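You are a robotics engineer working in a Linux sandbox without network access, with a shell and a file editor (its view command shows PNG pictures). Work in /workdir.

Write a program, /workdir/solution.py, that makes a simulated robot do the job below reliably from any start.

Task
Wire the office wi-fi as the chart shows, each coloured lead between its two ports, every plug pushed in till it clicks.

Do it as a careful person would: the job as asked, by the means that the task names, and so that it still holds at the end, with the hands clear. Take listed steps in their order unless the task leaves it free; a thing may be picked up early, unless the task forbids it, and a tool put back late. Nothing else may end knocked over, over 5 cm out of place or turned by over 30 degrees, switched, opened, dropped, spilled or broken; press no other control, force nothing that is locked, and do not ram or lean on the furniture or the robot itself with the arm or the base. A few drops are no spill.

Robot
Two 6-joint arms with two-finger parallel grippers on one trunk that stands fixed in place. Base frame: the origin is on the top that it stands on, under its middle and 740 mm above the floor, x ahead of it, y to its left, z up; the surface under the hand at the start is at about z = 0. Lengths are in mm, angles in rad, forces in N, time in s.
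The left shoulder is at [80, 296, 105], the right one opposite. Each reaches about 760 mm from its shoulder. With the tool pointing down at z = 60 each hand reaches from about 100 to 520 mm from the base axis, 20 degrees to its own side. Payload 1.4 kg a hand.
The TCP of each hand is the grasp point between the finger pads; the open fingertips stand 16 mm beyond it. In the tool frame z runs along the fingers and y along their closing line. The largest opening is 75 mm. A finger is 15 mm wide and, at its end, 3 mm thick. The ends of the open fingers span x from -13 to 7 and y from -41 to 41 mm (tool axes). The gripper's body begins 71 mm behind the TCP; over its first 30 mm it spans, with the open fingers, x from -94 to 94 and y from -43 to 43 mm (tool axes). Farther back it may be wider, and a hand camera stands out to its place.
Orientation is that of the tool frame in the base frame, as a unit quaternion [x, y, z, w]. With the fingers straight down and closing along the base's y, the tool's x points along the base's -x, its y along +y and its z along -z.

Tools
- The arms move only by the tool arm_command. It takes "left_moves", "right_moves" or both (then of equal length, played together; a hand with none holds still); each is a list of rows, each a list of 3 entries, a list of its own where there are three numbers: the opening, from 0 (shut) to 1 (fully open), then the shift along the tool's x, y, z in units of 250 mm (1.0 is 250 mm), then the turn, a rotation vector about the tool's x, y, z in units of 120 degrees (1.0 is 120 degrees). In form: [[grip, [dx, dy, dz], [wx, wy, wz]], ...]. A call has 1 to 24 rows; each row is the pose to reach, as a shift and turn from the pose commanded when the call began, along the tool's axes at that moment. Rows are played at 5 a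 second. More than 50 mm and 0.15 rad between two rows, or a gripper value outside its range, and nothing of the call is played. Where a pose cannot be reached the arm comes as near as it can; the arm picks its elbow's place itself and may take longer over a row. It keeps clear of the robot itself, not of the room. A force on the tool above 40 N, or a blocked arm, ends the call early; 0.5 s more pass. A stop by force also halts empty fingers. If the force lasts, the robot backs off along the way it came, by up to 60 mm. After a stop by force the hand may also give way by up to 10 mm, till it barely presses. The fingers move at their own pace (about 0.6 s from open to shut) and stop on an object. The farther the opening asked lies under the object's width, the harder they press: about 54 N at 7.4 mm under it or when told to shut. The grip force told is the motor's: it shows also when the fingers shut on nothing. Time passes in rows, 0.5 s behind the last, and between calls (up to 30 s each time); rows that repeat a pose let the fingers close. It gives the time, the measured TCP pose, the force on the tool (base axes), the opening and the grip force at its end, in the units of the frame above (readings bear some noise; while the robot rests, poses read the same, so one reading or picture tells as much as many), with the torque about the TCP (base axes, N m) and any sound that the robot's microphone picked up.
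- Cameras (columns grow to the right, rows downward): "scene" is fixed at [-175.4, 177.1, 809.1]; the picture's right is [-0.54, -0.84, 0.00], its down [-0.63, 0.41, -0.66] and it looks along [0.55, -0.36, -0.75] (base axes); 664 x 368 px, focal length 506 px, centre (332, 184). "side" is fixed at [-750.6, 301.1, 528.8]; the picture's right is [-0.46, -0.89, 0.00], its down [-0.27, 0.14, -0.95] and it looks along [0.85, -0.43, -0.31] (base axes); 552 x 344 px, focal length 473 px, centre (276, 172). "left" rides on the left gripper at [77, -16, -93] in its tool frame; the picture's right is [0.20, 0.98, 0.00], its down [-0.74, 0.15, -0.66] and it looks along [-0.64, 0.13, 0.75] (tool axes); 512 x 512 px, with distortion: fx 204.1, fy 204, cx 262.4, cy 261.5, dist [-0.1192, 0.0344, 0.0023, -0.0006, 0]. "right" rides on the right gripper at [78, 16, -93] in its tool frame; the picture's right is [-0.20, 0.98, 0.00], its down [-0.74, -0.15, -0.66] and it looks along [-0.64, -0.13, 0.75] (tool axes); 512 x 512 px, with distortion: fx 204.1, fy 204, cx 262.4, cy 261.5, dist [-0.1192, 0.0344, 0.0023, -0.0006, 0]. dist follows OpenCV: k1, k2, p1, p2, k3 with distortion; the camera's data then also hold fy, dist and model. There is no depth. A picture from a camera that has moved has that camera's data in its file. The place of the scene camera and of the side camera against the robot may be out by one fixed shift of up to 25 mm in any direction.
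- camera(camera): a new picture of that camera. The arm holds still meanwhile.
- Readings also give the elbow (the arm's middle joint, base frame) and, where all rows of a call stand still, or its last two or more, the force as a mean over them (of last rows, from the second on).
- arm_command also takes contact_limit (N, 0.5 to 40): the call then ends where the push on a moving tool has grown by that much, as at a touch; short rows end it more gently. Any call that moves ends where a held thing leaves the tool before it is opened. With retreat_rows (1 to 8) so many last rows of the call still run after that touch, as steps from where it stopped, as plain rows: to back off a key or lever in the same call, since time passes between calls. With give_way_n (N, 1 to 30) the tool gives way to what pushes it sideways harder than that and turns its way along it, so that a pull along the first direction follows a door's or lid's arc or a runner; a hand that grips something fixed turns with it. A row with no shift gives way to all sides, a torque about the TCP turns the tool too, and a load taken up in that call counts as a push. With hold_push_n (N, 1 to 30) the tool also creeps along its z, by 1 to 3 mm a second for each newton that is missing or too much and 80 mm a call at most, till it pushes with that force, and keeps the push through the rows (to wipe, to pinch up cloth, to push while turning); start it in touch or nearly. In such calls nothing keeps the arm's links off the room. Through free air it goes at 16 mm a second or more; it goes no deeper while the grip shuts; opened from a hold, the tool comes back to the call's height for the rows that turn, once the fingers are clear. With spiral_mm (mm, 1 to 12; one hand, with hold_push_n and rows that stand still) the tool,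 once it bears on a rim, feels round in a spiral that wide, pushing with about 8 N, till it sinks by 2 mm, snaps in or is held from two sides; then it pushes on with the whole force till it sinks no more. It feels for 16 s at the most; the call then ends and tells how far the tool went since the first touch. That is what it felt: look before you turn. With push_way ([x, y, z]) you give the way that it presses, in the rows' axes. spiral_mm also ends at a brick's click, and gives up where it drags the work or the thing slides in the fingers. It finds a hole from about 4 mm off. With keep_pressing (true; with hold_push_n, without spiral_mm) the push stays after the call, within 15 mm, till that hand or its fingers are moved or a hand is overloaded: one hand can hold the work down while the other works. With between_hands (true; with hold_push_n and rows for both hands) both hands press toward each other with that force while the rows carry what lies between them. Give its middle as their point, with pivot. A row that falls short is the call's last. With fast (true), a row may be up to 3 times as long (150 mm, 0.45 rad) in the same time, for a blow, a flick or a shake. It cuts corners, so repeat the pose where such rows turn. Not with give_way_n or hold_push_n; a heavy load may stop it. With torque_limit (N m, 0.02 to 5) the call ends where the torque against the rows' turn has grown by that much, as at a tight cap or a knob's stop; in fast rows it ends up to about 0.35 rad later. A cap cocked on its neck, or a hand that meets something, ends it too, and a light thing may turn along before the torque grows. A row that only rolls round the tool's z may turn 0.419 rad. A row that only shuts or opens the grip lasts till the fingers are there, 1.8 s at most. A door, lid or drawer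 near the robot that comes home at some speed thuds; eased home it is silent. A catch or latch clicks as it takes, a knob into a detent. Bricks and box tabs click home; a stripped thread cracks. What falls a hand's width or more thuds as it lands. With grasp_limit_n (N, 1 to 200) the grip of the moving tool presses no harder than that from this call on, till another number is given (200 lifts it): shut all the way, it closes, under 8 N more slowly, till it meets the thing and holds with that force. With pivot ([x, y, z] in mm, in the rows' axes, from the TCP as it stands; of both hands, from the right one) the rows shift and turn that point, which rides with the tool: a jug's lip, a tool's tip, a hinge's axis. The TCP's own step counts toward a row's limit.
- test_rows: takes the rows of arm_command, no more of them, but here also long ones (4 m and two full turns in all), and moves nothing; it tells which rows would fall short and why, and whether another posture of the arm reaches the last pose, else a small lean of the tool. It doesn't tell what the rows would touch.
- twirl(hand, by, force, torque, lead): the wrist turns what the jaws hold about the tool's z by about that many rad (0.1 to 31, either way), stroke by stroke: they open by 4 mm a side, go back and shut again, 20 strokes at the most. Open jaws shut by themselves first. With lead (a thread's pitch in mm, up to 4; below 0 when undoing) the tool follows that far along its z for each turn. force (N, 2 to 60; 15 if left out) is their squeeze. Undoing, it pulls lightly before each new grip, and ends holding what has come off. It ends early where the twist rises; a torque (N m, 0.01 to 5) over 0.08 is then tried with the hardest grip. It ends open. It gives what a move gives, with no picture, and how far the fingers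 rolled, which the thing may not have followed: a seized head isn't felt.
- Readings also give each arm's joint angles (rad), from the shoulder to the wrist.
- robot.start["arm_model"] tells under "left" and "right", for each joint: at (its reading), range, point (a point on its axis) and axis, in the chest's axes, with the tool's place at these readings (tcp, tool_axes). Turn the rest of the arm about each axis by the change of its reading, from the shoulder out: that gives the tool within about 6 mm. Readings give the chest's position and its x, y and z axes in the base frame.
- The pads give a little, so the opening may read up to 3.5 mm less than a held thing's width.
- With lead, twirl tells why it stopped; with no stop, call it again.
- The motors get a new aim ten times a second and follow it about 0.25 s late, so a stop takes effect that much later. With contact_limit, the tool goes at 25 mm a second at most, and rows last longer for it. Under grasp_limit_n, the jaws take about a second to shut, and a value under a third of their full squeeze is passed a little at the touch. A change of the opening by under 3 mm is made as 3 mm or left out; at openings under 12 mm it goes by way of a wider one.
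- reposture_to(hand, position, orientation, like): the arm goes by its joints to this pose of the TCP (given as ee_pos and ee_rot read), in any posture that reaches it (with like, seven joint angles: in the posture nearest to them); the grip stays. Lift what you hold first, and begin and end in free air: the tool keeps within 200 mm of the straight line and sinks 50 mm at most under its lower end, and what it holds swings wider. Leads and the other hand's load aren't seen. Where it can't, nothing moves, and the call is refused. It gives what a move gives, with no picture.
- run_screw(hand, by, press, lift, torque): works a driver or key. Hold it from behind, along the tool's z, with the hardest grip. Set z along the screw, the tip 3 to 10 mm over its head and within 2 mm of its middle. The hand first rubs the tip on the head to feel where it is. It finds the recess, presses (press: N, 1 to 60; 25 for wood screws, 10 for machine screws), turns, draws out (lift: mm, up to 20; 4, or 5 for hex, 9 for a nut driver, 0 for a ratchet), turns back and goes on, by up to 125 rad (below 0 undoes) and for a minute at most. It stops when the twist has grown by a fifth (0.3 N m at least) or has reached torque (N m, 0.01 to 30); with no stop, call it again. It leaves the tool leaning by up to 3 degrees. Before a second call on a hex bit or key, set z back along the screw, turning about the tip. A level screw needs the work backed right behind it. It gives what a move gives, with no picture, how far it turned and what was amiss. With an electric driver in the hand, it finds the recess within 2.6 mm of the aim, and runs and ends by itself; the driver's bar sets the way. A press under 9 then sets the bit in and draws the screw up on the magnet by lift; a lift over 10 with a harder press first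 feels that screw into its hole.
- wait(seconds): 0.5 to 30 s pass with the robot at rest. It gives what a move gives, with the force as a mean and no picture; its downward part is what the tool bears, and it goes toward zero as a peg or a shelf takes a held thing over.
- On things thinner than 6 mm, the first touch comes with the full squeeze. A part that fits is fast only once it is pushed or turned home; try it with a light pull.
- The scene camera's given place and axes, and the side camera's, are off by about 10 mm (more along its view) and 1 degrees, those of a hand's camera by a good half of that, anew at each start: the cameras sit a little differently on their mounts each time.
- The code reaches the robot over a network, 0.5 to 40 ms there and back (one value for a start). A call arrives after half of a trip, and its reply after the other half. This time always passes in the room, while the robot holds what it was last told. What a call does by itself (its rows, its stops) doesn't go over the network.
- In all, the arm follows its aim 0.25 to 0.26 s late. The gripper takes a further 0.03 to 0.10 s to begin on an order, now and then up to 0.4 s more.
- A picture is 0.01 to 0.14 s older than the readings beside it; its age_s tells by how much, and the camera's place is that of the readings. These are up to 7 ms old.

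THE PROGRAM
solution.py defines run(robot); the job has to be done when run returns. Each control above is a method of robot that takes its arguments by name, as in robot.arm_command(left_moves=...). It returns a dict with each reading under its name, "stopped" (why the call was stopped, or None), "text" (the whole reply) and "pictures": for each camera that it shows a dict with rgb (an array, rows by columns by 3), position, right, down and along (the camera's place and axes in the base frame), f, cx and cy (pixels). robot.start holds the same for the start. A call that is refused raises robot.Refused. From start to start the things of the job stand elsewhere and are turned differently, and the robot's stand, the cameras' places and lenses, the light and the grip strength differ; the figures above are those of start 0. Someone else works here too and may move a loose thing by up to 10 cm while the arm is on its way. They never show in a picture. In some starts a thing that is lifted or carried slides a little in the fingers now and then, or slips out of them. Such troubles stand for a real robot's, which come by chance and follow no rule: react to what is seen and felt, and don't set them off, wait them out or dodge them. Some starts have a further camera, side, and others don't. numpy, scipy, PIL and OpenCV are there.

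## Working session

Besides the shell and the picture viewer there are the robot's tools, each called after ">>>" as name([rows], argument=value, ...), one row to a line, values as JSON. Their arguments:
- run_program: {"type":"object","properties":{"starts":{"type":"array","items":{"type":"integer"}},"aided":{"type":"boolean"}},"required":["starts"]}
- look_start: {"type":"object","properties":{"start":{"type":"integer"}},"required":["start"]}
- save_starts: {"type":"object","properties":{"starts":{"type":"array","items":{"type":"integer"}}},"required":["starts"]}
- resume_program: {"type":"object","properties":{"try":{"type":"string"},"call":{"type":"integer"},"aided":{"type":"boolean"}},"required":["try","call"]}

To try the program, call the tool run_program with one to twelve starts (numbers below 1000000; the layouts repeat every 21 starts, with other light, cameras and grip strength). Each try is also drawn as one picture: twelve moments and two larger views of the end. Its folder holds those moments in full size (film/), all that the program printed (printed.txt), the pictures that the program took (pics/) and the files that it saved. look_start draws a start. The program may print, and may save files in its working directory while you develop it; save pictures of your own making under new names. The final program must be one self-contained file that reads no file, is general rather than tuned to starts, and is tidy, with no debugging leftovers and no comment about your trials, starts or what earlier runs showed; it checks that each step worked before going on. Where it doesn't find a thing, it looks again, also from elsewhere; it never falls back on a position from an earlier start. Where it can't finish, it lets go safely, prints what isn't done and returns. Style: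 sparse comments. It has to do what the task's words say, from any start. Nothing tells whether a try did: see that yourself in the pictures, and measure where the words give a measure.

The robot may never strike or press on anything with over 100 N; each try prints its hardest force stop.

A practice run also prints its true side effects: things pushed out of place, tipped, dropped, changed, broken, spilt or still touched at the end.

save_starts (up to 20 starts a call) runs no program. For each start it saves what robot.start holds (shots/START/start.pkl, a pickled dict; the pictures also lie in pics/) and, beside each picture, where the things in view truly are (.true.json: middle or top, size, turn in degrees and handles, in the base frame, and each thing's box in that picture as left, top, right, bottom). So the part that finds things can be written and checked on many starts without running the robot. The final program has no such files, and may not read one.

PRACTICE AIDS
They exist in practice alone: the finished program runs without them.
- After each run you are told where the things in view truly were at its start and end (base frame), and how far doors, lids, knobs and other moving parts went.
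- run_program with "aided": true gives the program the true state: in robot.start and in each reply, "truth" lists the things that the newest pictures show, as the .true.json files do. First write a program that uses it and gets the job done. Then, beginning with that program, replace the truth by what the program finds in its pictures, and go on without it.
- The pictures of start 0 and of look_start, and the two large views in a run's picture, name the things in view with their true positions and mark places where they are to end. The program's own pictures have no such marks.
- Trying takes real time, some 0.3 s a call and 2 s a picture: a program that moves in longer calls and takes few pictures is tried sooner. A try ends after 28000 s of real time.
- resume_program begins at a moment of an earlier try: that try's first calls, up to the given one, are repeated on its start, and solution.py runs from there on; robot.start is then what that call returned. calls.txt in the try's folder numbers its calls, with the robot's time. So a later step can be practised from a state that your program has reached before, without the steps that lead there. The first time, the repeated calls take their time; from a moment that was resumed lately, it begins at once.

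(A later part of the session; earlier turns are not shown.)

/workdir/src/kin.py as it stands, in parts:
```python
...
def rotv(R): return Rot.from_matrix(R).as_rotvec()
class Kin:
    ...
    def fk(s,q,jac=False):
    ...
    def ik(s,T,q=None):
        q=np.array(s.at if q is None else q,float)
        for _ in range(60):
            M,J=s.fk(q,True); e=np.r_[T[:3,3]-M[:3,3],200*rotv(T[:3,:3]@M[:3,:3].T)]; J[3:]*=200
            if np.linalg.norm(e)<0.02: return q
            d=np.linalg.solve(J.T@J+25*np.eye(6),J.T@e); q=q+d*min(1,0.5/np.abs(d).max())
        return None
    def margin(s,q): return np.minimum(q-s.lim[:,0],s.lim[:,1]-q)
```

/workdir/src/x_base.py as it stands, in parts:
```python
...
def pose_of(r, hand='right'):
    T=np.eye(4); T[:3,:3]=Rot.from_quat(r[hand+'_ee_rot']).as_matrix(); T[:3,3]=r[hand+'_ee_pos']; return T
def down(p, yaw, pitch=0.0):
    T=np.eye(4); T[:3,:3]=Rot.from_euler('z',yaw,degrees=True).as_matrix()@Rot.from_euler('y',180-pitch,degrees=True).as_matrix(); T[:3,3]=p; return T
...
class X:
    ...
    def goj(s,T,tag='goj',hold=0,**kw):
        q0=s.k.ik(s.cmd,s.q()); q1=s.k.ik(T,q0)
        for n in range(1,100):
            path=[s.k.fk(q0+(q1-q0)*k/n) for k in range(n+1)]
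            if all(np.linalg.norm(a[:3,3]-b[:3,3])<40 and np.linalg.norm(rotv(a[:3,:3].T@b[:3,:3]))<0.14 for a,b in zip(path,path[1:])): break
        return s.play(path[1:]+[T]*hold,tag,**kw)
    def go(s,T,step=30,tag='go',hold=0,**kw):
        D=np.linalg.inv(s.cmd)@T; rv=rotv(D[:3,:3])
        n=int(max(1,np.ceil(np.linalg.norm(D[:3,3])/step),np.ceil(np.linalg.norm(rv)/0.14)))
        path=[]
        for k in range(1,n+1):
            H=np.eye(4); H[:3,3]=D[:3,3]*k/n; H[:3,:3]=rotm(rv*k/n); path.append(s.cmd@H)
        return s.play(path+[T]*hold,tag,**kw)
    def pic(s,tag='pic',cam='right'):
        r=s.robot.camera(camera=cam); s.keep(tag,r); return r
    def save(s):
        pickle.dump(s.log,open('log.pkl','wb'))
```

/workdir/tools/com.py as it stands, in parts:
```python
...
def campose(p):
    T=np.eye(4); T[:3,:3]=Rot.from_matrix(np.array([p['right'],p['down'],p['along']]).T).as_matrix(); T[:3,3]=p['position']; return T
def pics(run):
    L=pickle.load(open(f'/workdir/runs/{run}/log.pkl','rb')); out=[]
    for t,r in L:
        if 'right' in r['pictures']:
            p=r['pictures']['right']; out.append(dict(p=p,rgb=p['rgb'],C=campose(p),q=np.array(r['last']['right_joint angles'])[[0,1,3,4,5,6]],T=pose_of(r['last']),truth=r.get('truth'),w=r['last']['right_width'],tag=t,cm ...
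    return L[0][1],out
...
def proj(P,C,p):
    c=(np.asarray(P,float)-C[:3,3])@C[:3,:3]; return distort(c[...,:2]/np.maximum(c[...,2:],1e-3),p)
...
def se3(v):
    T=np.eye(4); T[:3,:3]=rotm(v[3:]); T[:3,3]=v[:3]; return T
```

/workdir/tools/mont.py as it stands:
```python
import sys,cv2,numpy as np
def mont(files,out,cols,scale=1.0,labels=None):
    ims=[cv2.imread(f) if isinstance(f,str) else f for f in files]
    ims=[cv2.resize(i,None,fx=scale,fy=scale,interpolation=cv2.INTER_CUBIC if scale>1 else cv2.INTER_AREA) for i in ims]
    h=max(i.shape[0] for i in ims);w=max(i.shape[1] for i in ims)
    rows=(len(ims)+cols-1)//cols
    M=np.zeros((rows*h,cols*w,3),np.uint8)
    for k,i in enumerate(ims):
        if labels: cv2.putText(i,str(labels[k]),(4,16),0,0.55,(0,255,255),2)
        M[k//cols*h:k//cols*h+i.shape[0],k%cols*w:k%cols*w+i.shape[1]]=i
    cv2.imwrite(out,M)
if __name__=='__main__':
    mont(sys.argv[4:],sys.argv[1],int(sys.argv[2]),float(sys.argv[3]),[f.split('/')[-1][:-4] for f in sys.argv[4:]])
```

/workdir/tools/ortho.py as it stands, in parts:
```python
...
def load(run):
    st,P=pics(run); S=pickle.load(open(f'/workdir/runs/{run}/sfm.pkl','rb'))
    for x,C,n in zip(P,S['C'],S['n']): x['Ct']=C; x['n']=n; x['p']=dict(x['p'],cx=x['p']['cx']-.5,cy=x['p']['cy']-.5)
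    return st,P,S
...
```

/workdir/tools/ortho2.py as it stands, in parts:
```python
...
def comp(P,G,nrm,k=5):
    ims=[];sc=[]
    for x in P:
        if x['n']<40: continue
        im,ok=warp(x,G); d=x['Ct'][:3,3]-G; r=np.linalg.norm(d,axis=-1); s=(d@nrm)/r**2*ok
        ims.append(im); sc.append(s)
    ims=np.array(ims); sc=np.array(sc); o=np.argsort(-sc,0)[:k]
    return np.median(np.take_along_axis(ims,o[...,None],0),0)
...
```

View /workdir/view/m0.png

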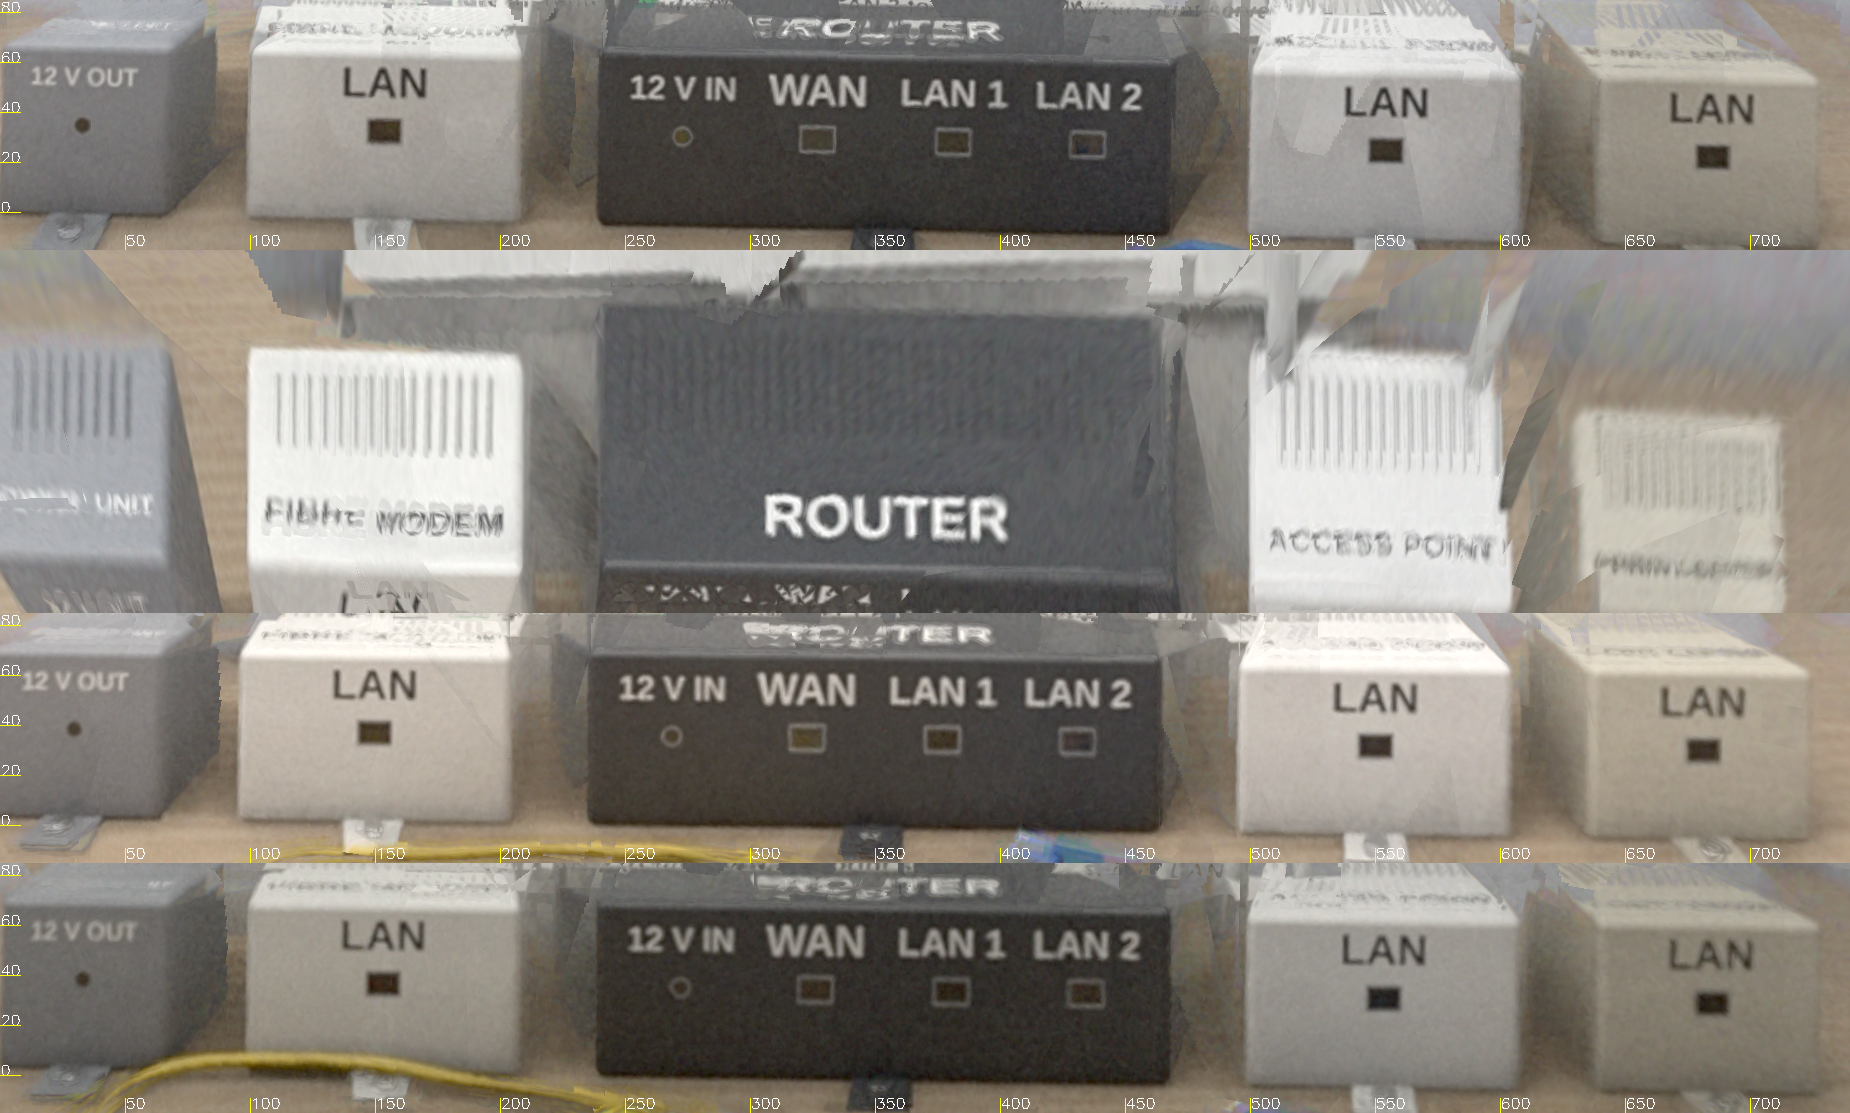

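```bash
cd /workdir/tools; cat > ortho4.py <<'E'
from ortho2 import *
PP=pickle.load(open('/workdir/view/PP.pkl','rb'))
out=[]
for t0,t1 in ((-370,-130),(-120,120),(140,380)):
    tt,zz=np.meshgrid(np.arange(t0,t1,1/7),np.arange(72,-6,-1/7)); G=np.stack([tt,tt*0,zz],-1)
    im=comp(PP,G,np.array([0,-1.,0]),12); im=(np.clip(im/190,0,1)**.6*255).astype(np.uint8)
    for a in range(t0,t1,10): cv2.putText(im,str(a),(int((a-t0)*7)+2,540),0,.45,(255,255,0)); cv2.line(im,(int((a-t0)*7),525),(int((a-t0)*7),546),(255,255,0))
    for a in range(0,72,10): cv2.putText(im,str(a),(0,int((72-a)*7)-2),0,.45,(255,255,0)); cv2.line(im,(0,int((72-a)*7)),(20,int((72-a)*7)),(255,255,0))
    out.append(im)
cv2.imwrite('/workdir/view/m0.png',np.vstack(out)[...,::-1])
E
python3 ortho4.py
```

```text
(no output)
```

View /workdir/view/m0.png

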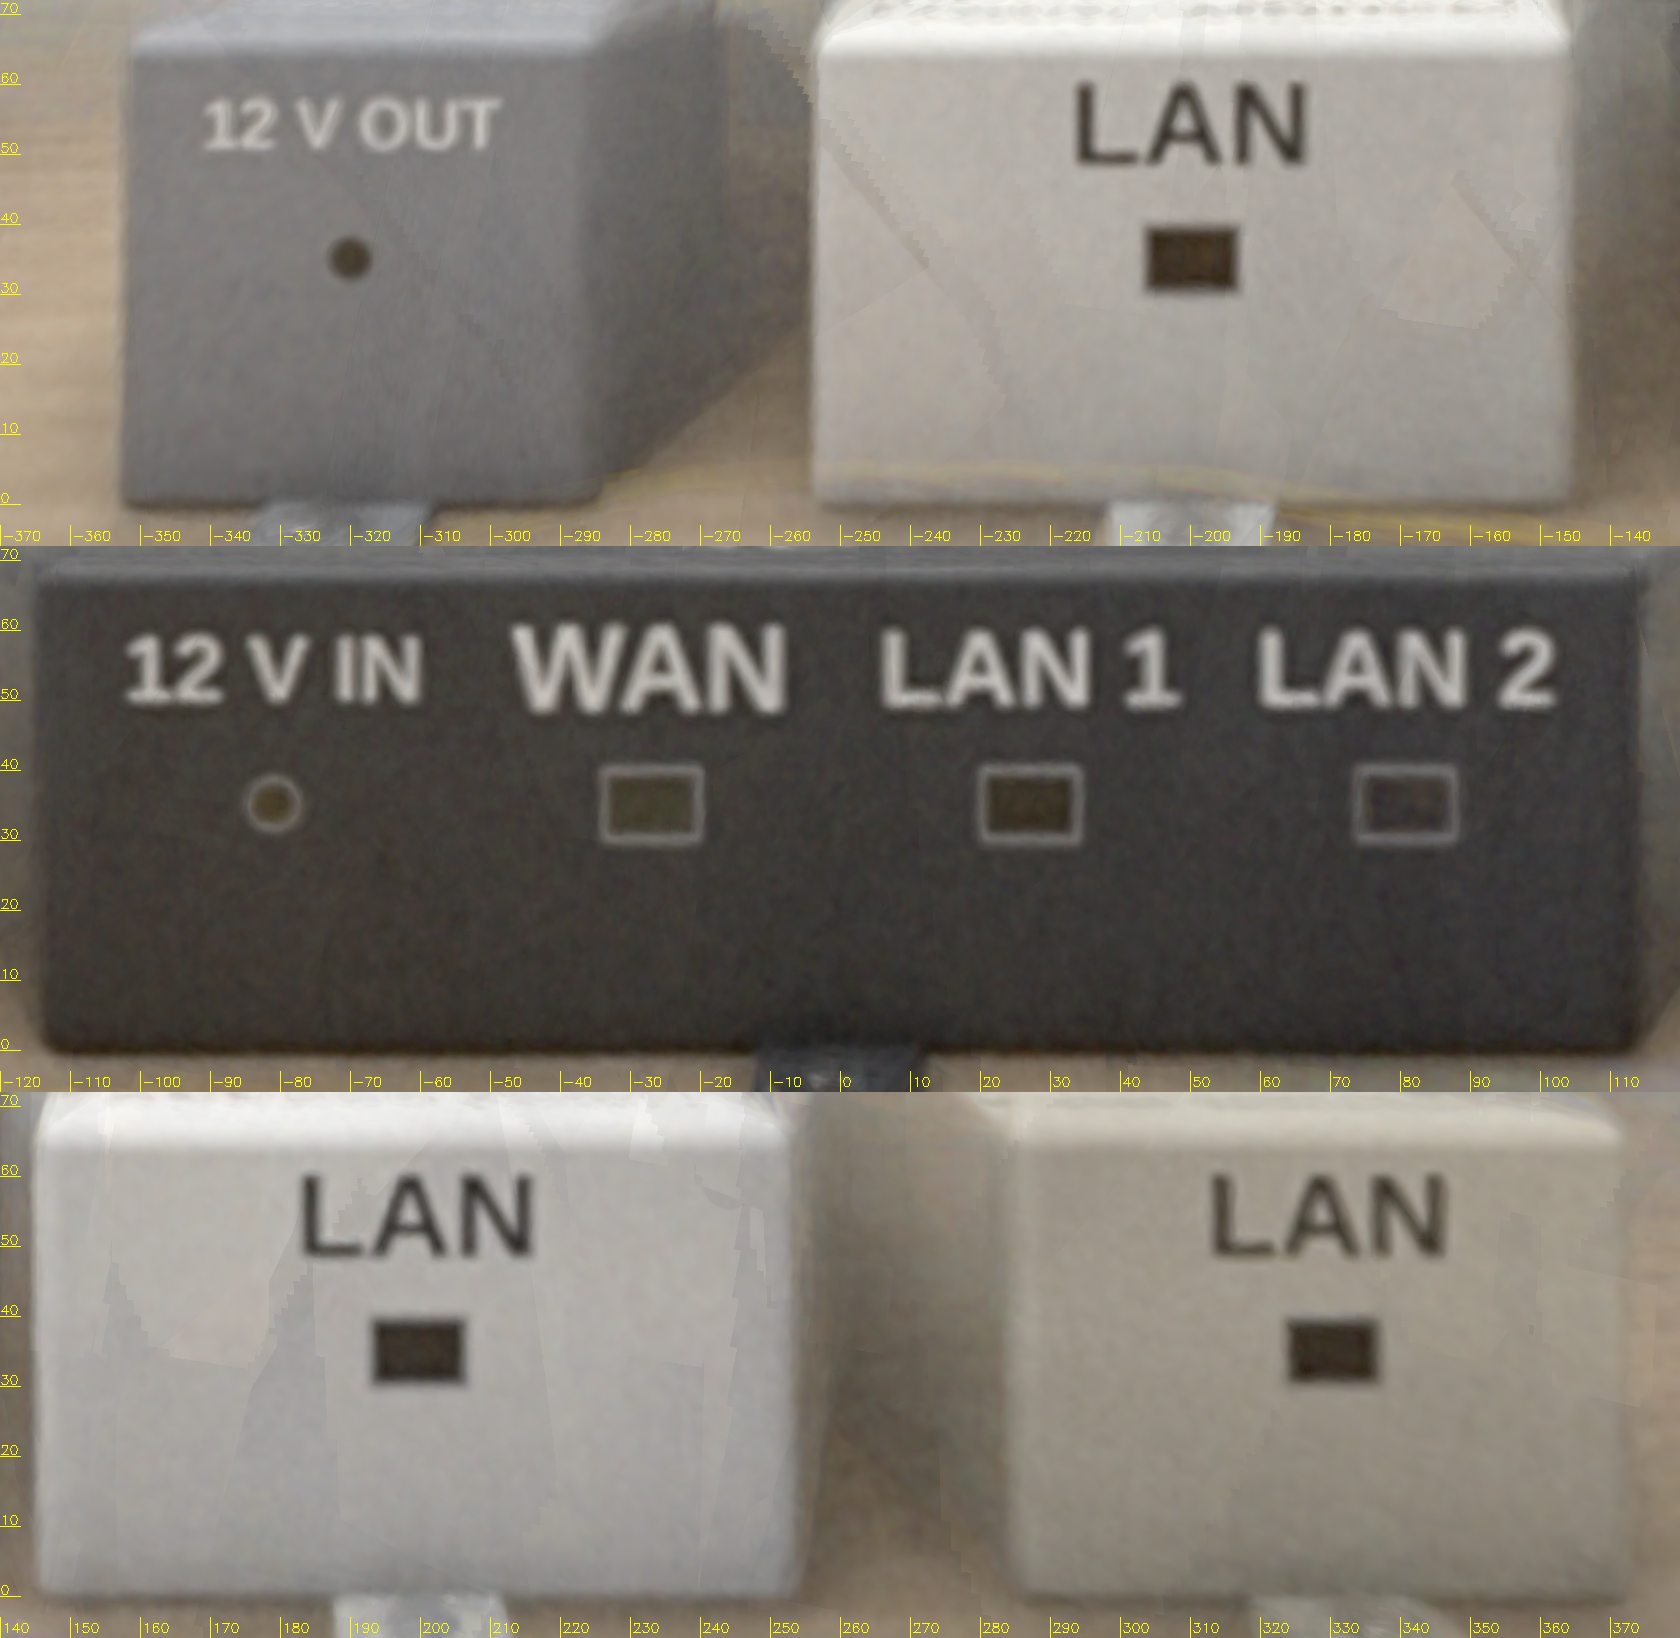

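```bash
cd /workdir; cat > src/x1.py <<'E'
def run(robot):
    x=X(robot)
    x.goj(down([330,-300,170],10,20))
    x.goj(down([330,-300,330],30,60))
    for g in (1,.66,.33,.187,0,1):
        x.grip=g; x.go(x.cmd,hold=4); x.pic('w')
    x.goj(down([300,-330,170],-40,15))
    for g in (1,.66,.33,.187,0,.33):
        x.grip=g; x.go(x.cmd,hold=4); x.pic('t')
    # left camera looks at the right hand
    kl=Kin(robot.start,'left'); L=pose_of(robot.start,'left')
    def goleft(T):
        nonlocal L
        q0=kl.ik(L); q1=kl.ik(T,q0); print('left',q1,kl.margin(q1))
        path=[kl.fk(q0+(q1-q0)*k/22) for k in range(1,23)]
        rows=[[1,list((np.linalg.inv(L)@P)[:3,3]/250),list(rotv((np.linalg.inv(L)@P)[:3,:3])/np.radians(120))] for P in path]
        r=robot.arm_command(left_moves=rows); L=T; print(r['left_ee_pos'],r['stopped'])
    goleft(down([200,100,380],-75,70))
    for p,yaw,pitch in (([240,-50,230],15,30),([240,-50,230],105,30),([240,-50,230],60,30)):
        x.goj(down(p,yaw,pitch)); x.pic('l','left'); x.pic('r')
    x.save()
E
cat src/kin.py src/x_base.py src/x1.py > solution.py
```

```text
(no output)
```

>>> run_program(starts=[0])

```text
start 0: the program ran to its end; ended at 40 s after 37 calls; force stops 0; side effects: none; picture: runs/005_start0/film.png
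truly, at the start (base frame, mm): red lead middle [160.0, -60.0, 4.0]; red plug middle [162.0, -197.0, 6.0], turned -173.0 degrees; red plug middle [200.0, -191.0, 6.0], turned -170.0 degrees; yellow lead middle [118.0, -87.0, 5.0]; yellow plug middle [241.0, -104.0, 7.0], turned -91.0 degrees; yellow plug middle [228.0, -77.0, 6.0], turned -104.0 degrees; blue lead middle [488.0, -296.0, 3.0]; blue plug middle [394.0, -252.0, 6.0], turned 80.0 degrees; blue plug middle [400.0, -214.0, 6.0], turned 80.0 degrees; green lead middle [337.0, -316.0, 3.0]; green plug middle [279.0, -189.0, 6.0], turned 17.0 degrees; green plug middle [315.0, -178.0, 6.0], turned 17.0 degrees; wiring chart middle [519.0, 33.0, 163.0], turned -42.0 degrees
truly, at the end (base frame, mm): red lead middle [160.0, -60.0, 4.0]; red plug middle [162.0, -197.0, 6.0], turned -173.0 degrees; red plug middle [200.0, -191.0, 6.0], turned -170.0 degrees; yellow lead middle [118.0, -87.0, 5.0]; yellow plug middle [241.0, -104.0, 7.0], turned -91.0 degrees; yellow plug middle [228.0, -77.0, 6.0], turned -104.0 degrees; blue lead middle [488.0, -296.0, 3.0]; blue plug middle [394.0, -252.0, 6.0], turned 80.0 degrees; blue plug middle [400.0, -214.0, 6.0], turned 80.0 degrees; green lead middle [337.0, -316.0, 3.0]; green plug middle [279.0, -189.0, 6.0], turned 17.0 degrees; green plug middle [315.0, -178.0, 6.0], turned 17.0 degrees; wiring chart middle [519.0, 33.0, 163.0], turned -42.0 degrees
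goj t 1.4 pos [ 331.5 -300.3  168.8] err [ 1.5 -0.3 -1.2] [ 0.04 -0.11  0.09] F [1.3, 0.8, 1.4] w 75.0 None [] 2.03
goj t 3.1 pos [ 330.6 -301.5  327.6] err [ 0.6 -1.5 -2.4] [-0.17  0.23  0.17] F [1.6, 1.1, 3.4] w 75.0 None [] 2.26
go t 4.6 pos [ 330.6 -301.4  327.6] err [ 0.6 -1.4 -2.4] [-0.25  0.34  0.09] F [0.5, 0.9, 0.4] w 75.0 None [] 1.82
go t 6.4 pos [ 330.5 -300.9  328.2] err [ 0.5 -0.9 -1.8] [-0.24  0.19  0.05] F [0.7, 0.1, -0.4] w 50.0 None [] 2.07
go t 8.2 pos [ 329.7 -301.2  327.9] err [-0.3 -1.2 -2.1] [-0.2   0.32  0.18] F [-0.1, 0.9, 0.1] w 25.0 None [] 1.95
go t 9.9 pos [ 330.  -300.8  328.6] err [ 0.  -0.8 -1.4] [-0.12  0.12 -0.02] F [0.3, 0.5, 1.4] w 14.0 None [] 2.23
go t 11.7 pos [ 330.  -301.   328.8] err [ 0.  -1.  -1.2] [-0.15  0.21 -0.01] F [-0.1, 0.5, -0.8] w 0.0 None [] 2.38
go t 13.7 pos [ 330.2 -301.1  329. ] err [ 0.2 -1.1 -1. ] [-0.32  0.3  -0.03] F [-0.1, 0.3, -1.1] w 74.5 None [] 2.29
goj t 16.6 pos [ 300.5 -329.8  170.9] err [0.5 0.2 0.9] [-0.27 -0.56  0.05] F [-1.8, -1.8, -1.5] w 74.5 None [] 3.98
go t 18.2 pos [ 300.3 -329.5  170.6] err [0.3 0.5 0.6] [-0.33 -0.4   0.17] F [-0.9, -0.3, 0.6] w 74.5 None [] 1.76
go t 19.9 pos [ 299.9 -329.2  169.8] err [-0.1  0.8 -0.2] [ 0.02 -0.05 -0.03] F [-1.0, -0.4, -0.2] w 49.5 None [] 2.06
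go t 21.7 pos [ 299.9 -329.4  169.8] err [-0.1  0.6 -0.2] [ 0.04 -0.06  0.12] F [-0.1, 0.6, -0.4] w 24.5 None [] 2.43
go t 23.5 pos [ 299.9 -329.5  169.8] err [-0.1  0.5 -0.2] [ 0.04 -0.06  0.12] F [0.6, -0.3, 0.6] w 13.5 None [] 2.44
go t 25.2 pos [ 299.9 -329.5  169.8] err [-0.1  0.5 -0.2] [ 0.04 -0.06  0.12] F [-0.3, 0.8, -0.3] w 0.0 None [] 2.19
go t 27.0 pos [ 299.9 -329.5  169.8] err [-0.1  0.5 -0.2] [ 0.04 -0.06  0.12] F [-0.3, 0.3, -0.2] w 25.0 None [] 2.11
left [ 0.54971463 -0.5553981   1.55927367  1.03207843  0.86721167 -0.31380737] [2.46970537 0.9804919  1.49505633 0.50381157 0.83230167 1.74568263]
[200.0, 100.7, 380.1] None
goj t 34.7 pos [240.2 -51.8 230.6] err [ 0.2 -1.8  0.6] [ 0.04  0.2  -0.11] F [0.5, 1.7, 2.1] w 25.0 None [] 4.86
goj t 37.7 pos [239.6 -49.7 229.6] err [-0.4  0.3 -0.4] [ 0.13  0.08 -0.01] F [0.1, -0.4, -1.8] w 25.0 None [] 4.12
goj t 39.5 pos [239.9 -50.4 229.3] err [-0.1 -0.4 -0.7] [-0.11  0.09  0.06] F [-0.4, -2.2, -2.0] w 25.0 None [] 2.75
```

```bash
cd /workdir/tools; python3 - <<'E'
from com import *
L=pickle.load(open('/workdir/runs/005_start0/log.pkl','rb'))
g=lambda im:(np.clip(im/190,0,1)**.5*255).astype(np.uint8)[...,::-1].copy()
W=[r['pictures']['right']['rgb'] for t,r in L if t=='w']; Lf=[r['pictures']['left']['rgb'] for t,r in L if t=='l']
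def grid(im,x0,y0,x1,y1,k):
    im=cv2.resize(g(im[y0:y1,x0:x1]),None,fx=k,fy=k,interpolation=cv2.INTER_CUBIC)
    for x in range(x0,x1,20): cv2.putText(im,str(x),(int((x-x0+.5)*k),12),0,.4,(0,0,255)); cv2.line(im,(int((x-x0+.5)*k),0),(int((x-x0+.5)*k),20),(0,0,255))
    for y in range(y0,y1,20): cv2.putText(im,str(y),(0,int((y-y0+.5)*k)),0,.4,(0,0,255)); cv2.line(im,(0,int((y-y0+.5)*k)),(20,int((y-y0+.5)*k)),(0,0,255))
    return im
a=np.hstack([grid(W[i],90,210,430,430,2.5) for i in (0,3)])
b=np.hstack([cv2.resize(g(im[60:316,130:386]),(566,566),interpolation=cv2.INTER_CUBIC) for im in Lf])
cv2.imwrite('/workdir/view/m0.png',np.vstack([a[:,:1698],b]))
E
```

```text
(no output)
```

View /workdir/view/m0.png

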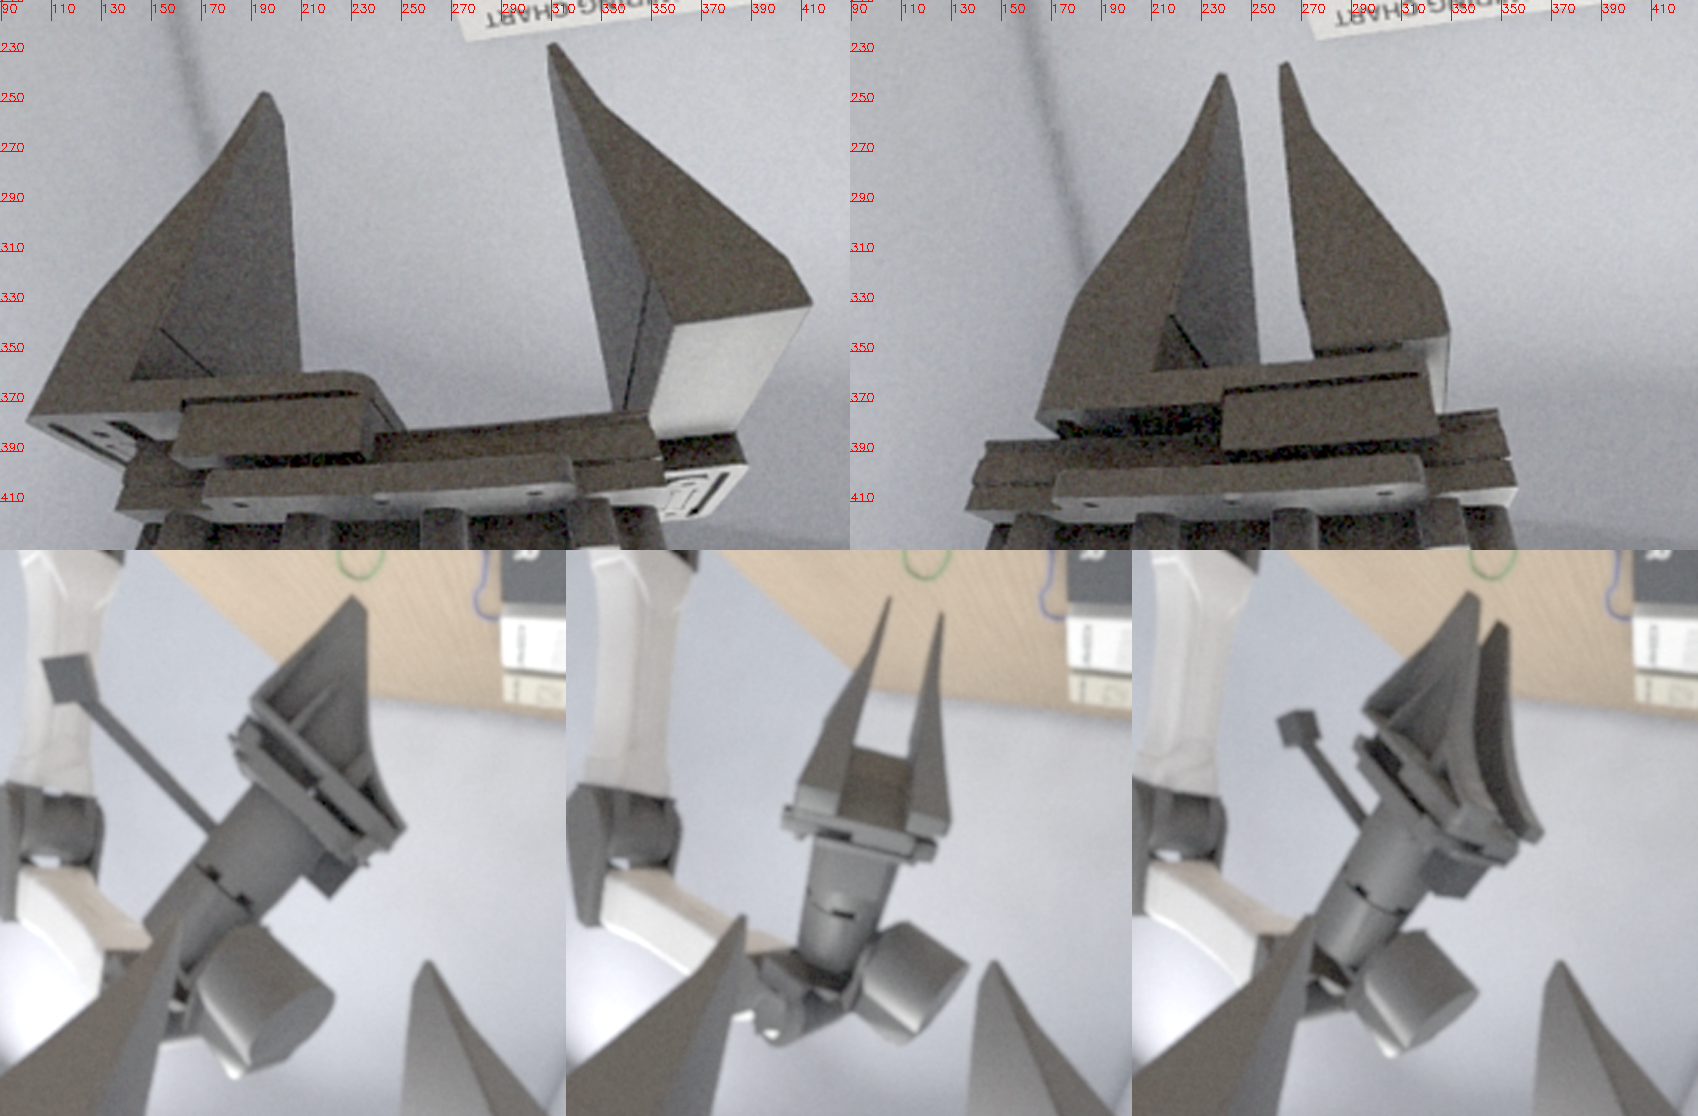

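```bash
cd /workdir/tools; cat > fing.py <<'E'
from com import *
from scipy.optimize import least_squares
from scipy.ndimage import map_coordinates
L=pickle.load(open('/workdir/runs/005_start0/log.pkl','rb'))
p=dict(L[0][1]['pictures']['right']); Mn=np.linalg.inv(pose_of(L[0][1]))@campose(p); p['cx']-=.5;p['cy']-=.5
M0=Mn@se3(np.r_[3.3,3.5,-4.2,np.radians([.65,.73,-1])])
obs={ 'v0':[(-1,75,196,247),(-1,14,239.5,240),(1,75,309.5,228.5),(1,14,262,235.5)],'v1':[(-1,75,193,247.5),(-1,14,236.5,240),(1,75,312.5,228),(1,14,265,235)],
'v2':[(-1,75,203,257),(-1,14,244,252),(1,75,309,240)],'v3':[(-1,75,210,357),(-1,14,253,355)],'v4':[(-1,75,180,269),(-1,14,225,267),(1,75,330,252),(1,14,275,262)],
'v5':[(-1,75,126,331),(-1,14,179,329),(1,75,405,314),(1,14,325,325)],'v6':[(1,75,414,331),(1,14,329,342)],'v7':[(1,75,359,339),(-1,75,143,361),(-1,14,210,359)]}
V={}
for k,o in obs.items():
    f=lambda v:np.concatenate([proj([v[0],s*(w/2+v[1]),v[2]],M0,p)-[a,b] for s,w,a,b in o]+([[v[1]*3]] if k in('v0','v2','v3','v7') else []))
    r=least_squares(f,[0,0,0.]); V[k]=r.x; print(k,r.x,np.abs(r.fun).max())
ims=[(0,r['last']['right_width'],r['pictures']['right']['rgb']) for t,r in L if t in('w','t') and r['last']['right_width']>10]
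for i in range(1,40): ims.append((i,75,pickle.load(open(f'/workdir/shots/{i}/start.pkl','rb'))['pictures']['right']['rgb']))
G=[cv2.GaussianBlur(im.astype(np.float32).mean(2),(0,0),.7) for _,_,im in ims]
names=['v6','v5','v4','v1','v0','v2','v3']; Vx=np.array([V[n] for n in names])
ED=[(0,1,4),(1,2,14),(2,3,6),(3,4,1),(4,5,2),(5,6,16)]
def pts(Vx,w,M):
    P=[];D=[]
    for s in(-1,1):
        Q=np.c_[Vx[:,0],s*(w/2+Vx[:,1]),Vx[:,2]]
        for a,b,n in ED:
            if s==1 and a>=4 and w<60: continue
            if s==-1 and a==0: continue
            u=(np.arange(n)+1)/(n+1); X=Q[a]+u[:,None]*(Q[b]-Q[a]); P.append(proj(X,M,p)); d=proj(X+.01*(Q[b]-Q[a]),M,p)-P[-1]; d/=np.linalg.norm(d,axis=1)[:,None]; D.append(np.c_[d[:,1],-d[:,0]]*-s)
    return np.vstack(P),np.vstack(D)
def search(g,P,N,R):
    o=np.arange(-R-1,R+1.01,.25); X=P[:,None]+o[None,:,None]*N[:,None]; pr=map_coordinates(g,[X[...,1],X[...,0]],order=1,mode='nearest')
    d=pr[:,8:]-pr[:,:-8]; d=d/(pr[:,:-8]+15); k=np.clip(d.argmax(1),1,d.shape[1]-2); d=pr[:,8:]-pr[:,:-8]; i=np.arange(len(P))
    for _ in range(4): k=np.clip(k+np.sign(d[i,np.minimum(k+1,d.shape[1]-1)]-d[i,k-1]).astype(int)*(np.maximum(d[i,k+1],d[i,k-1])>d[i,k]),1,d.shape[1]-2)
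    a,b,c=d[i,k-1],d[i,k],d[i,k+1]; return o[k+4]+.25*np.clip((a-c)/(2*(a-2*b+c)-1e-6),-1,1),b>12
m=np.zeros((40,6)); m[0]=np.r_[3.3,3.5,-4.2,np.radians([.65,.73,-1])]; sg=np.r_[[3]*3,[.012]*3]
for R in (14,8,4,2,2,2):
    for j,(i,w,_) in enumerate(ims):
        if i==0 and j>0: continue
        P,N=pts(Vx,w,Mn@se3(m[i])); d,ok=search(G[j],P,N,R); T=P+d[:,None]*N
        m[i]=least_squares(lambda v:np.r_[((pts(Vx,w,Mn@se3(v))[0]-T)*N).sum(1)*ok/(R/6),v/sg],m[i],loss='cauchy',x_scale=sg).x
for it in range(3):
    T=[]
    for j,(i,w,_) in enumerate(ims):
        P,N=pts(Vx,w,Mn@se3(m[i])); d,ok=search(G[j],P,N,2); T.append((P+d[:,None]*N,N,ok))
    V0=Vx.copy()
    def f(v):
        Vx=v[:21].reshape(7,3); m=v[21:].reshape(40,6)
        r=np.concatenate([((pts(Vx,w,Mn@se3(m[i]))[0]-t)*N).sum(1)*ok/.25 for (i,w,_),(t,N,ok) in zip(ims,T)])
        return np.r_[np.sign(r)*np.sqrt(2*np.log1p(r*r/2)),(m/sg).ravel(),(Vx-V0).ravel()/1.5,Vx[4:,1]*30,(Vx[3,2]-Vx[4,2])*10,(Vx[3,0]-Vx[4,0])*10]
    r=least_squares(f,np.r_[Vx.ravel(),m.ravel()],x_scale=np.r_[[1]*21,np.tile(sg,40)],max_nfev=5); Vx=r.x[:21].reshape(7,3); m=r.x[21:].reshape(40,6)
    print(it,np.median(abs(r.fun[:3000]))*.25)
print(Vx); u=np.r_[1,1,1,[57.3]*3]; print(m.mean(0)*u,m.std(0)*u); print(m[[0,12,19]]*u)
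E
time python3 fing.py
```

```text
v0 [ 8.35 -0.25  7.83] 2.622445045317363
v1 [9.18 1.21 6.71] 2.3599004610210272
v2 [-3.14 -0.15 11.02] 2.846944363226953
v3 [-44.04   0.23 -41.41] 2.3912161828894796
v4 [  5.33   6.25 -12.56] 3.763731663496742
v5 [  2.27  25.12 -51.32] 6.40488140637774
v6 [  5.74  23.38 -62.66] 0.07165481336130597
v7 [ 13.02   1.1  -67.73] 6.89030095347519
0 0.12479556854873736
1 0.10644357496384589
2 0.10216359349685583
[[  7.79  24.6  -62.12]
 [  5.98  24.32 -51.04]
 [  5.83   7.46 -10.64]
 [  5.6    2.66  16.46]
 [  5.52  -0.03  16.51]
 [ -6.86  -0.02  16.7 ]
 [-37.38   0.44 -23.27]]
[ 1.24  0.36 -0.47 -0.11 -0.36  0.17] [3.8  2.86 6.82 0.45 0.37 0.38]
[[ 5.32  0.88 -2.42  0.39  0.47 -0.26]
 [ 1.49 -1.97  5.06  0.09 -0.55  0.48]
 [ 0.64 -6.13  3.78 -0.53 -0.18 -0.8 ]]
real	3m2.279s
user	2m58.632s
sys	0m0.460s
```

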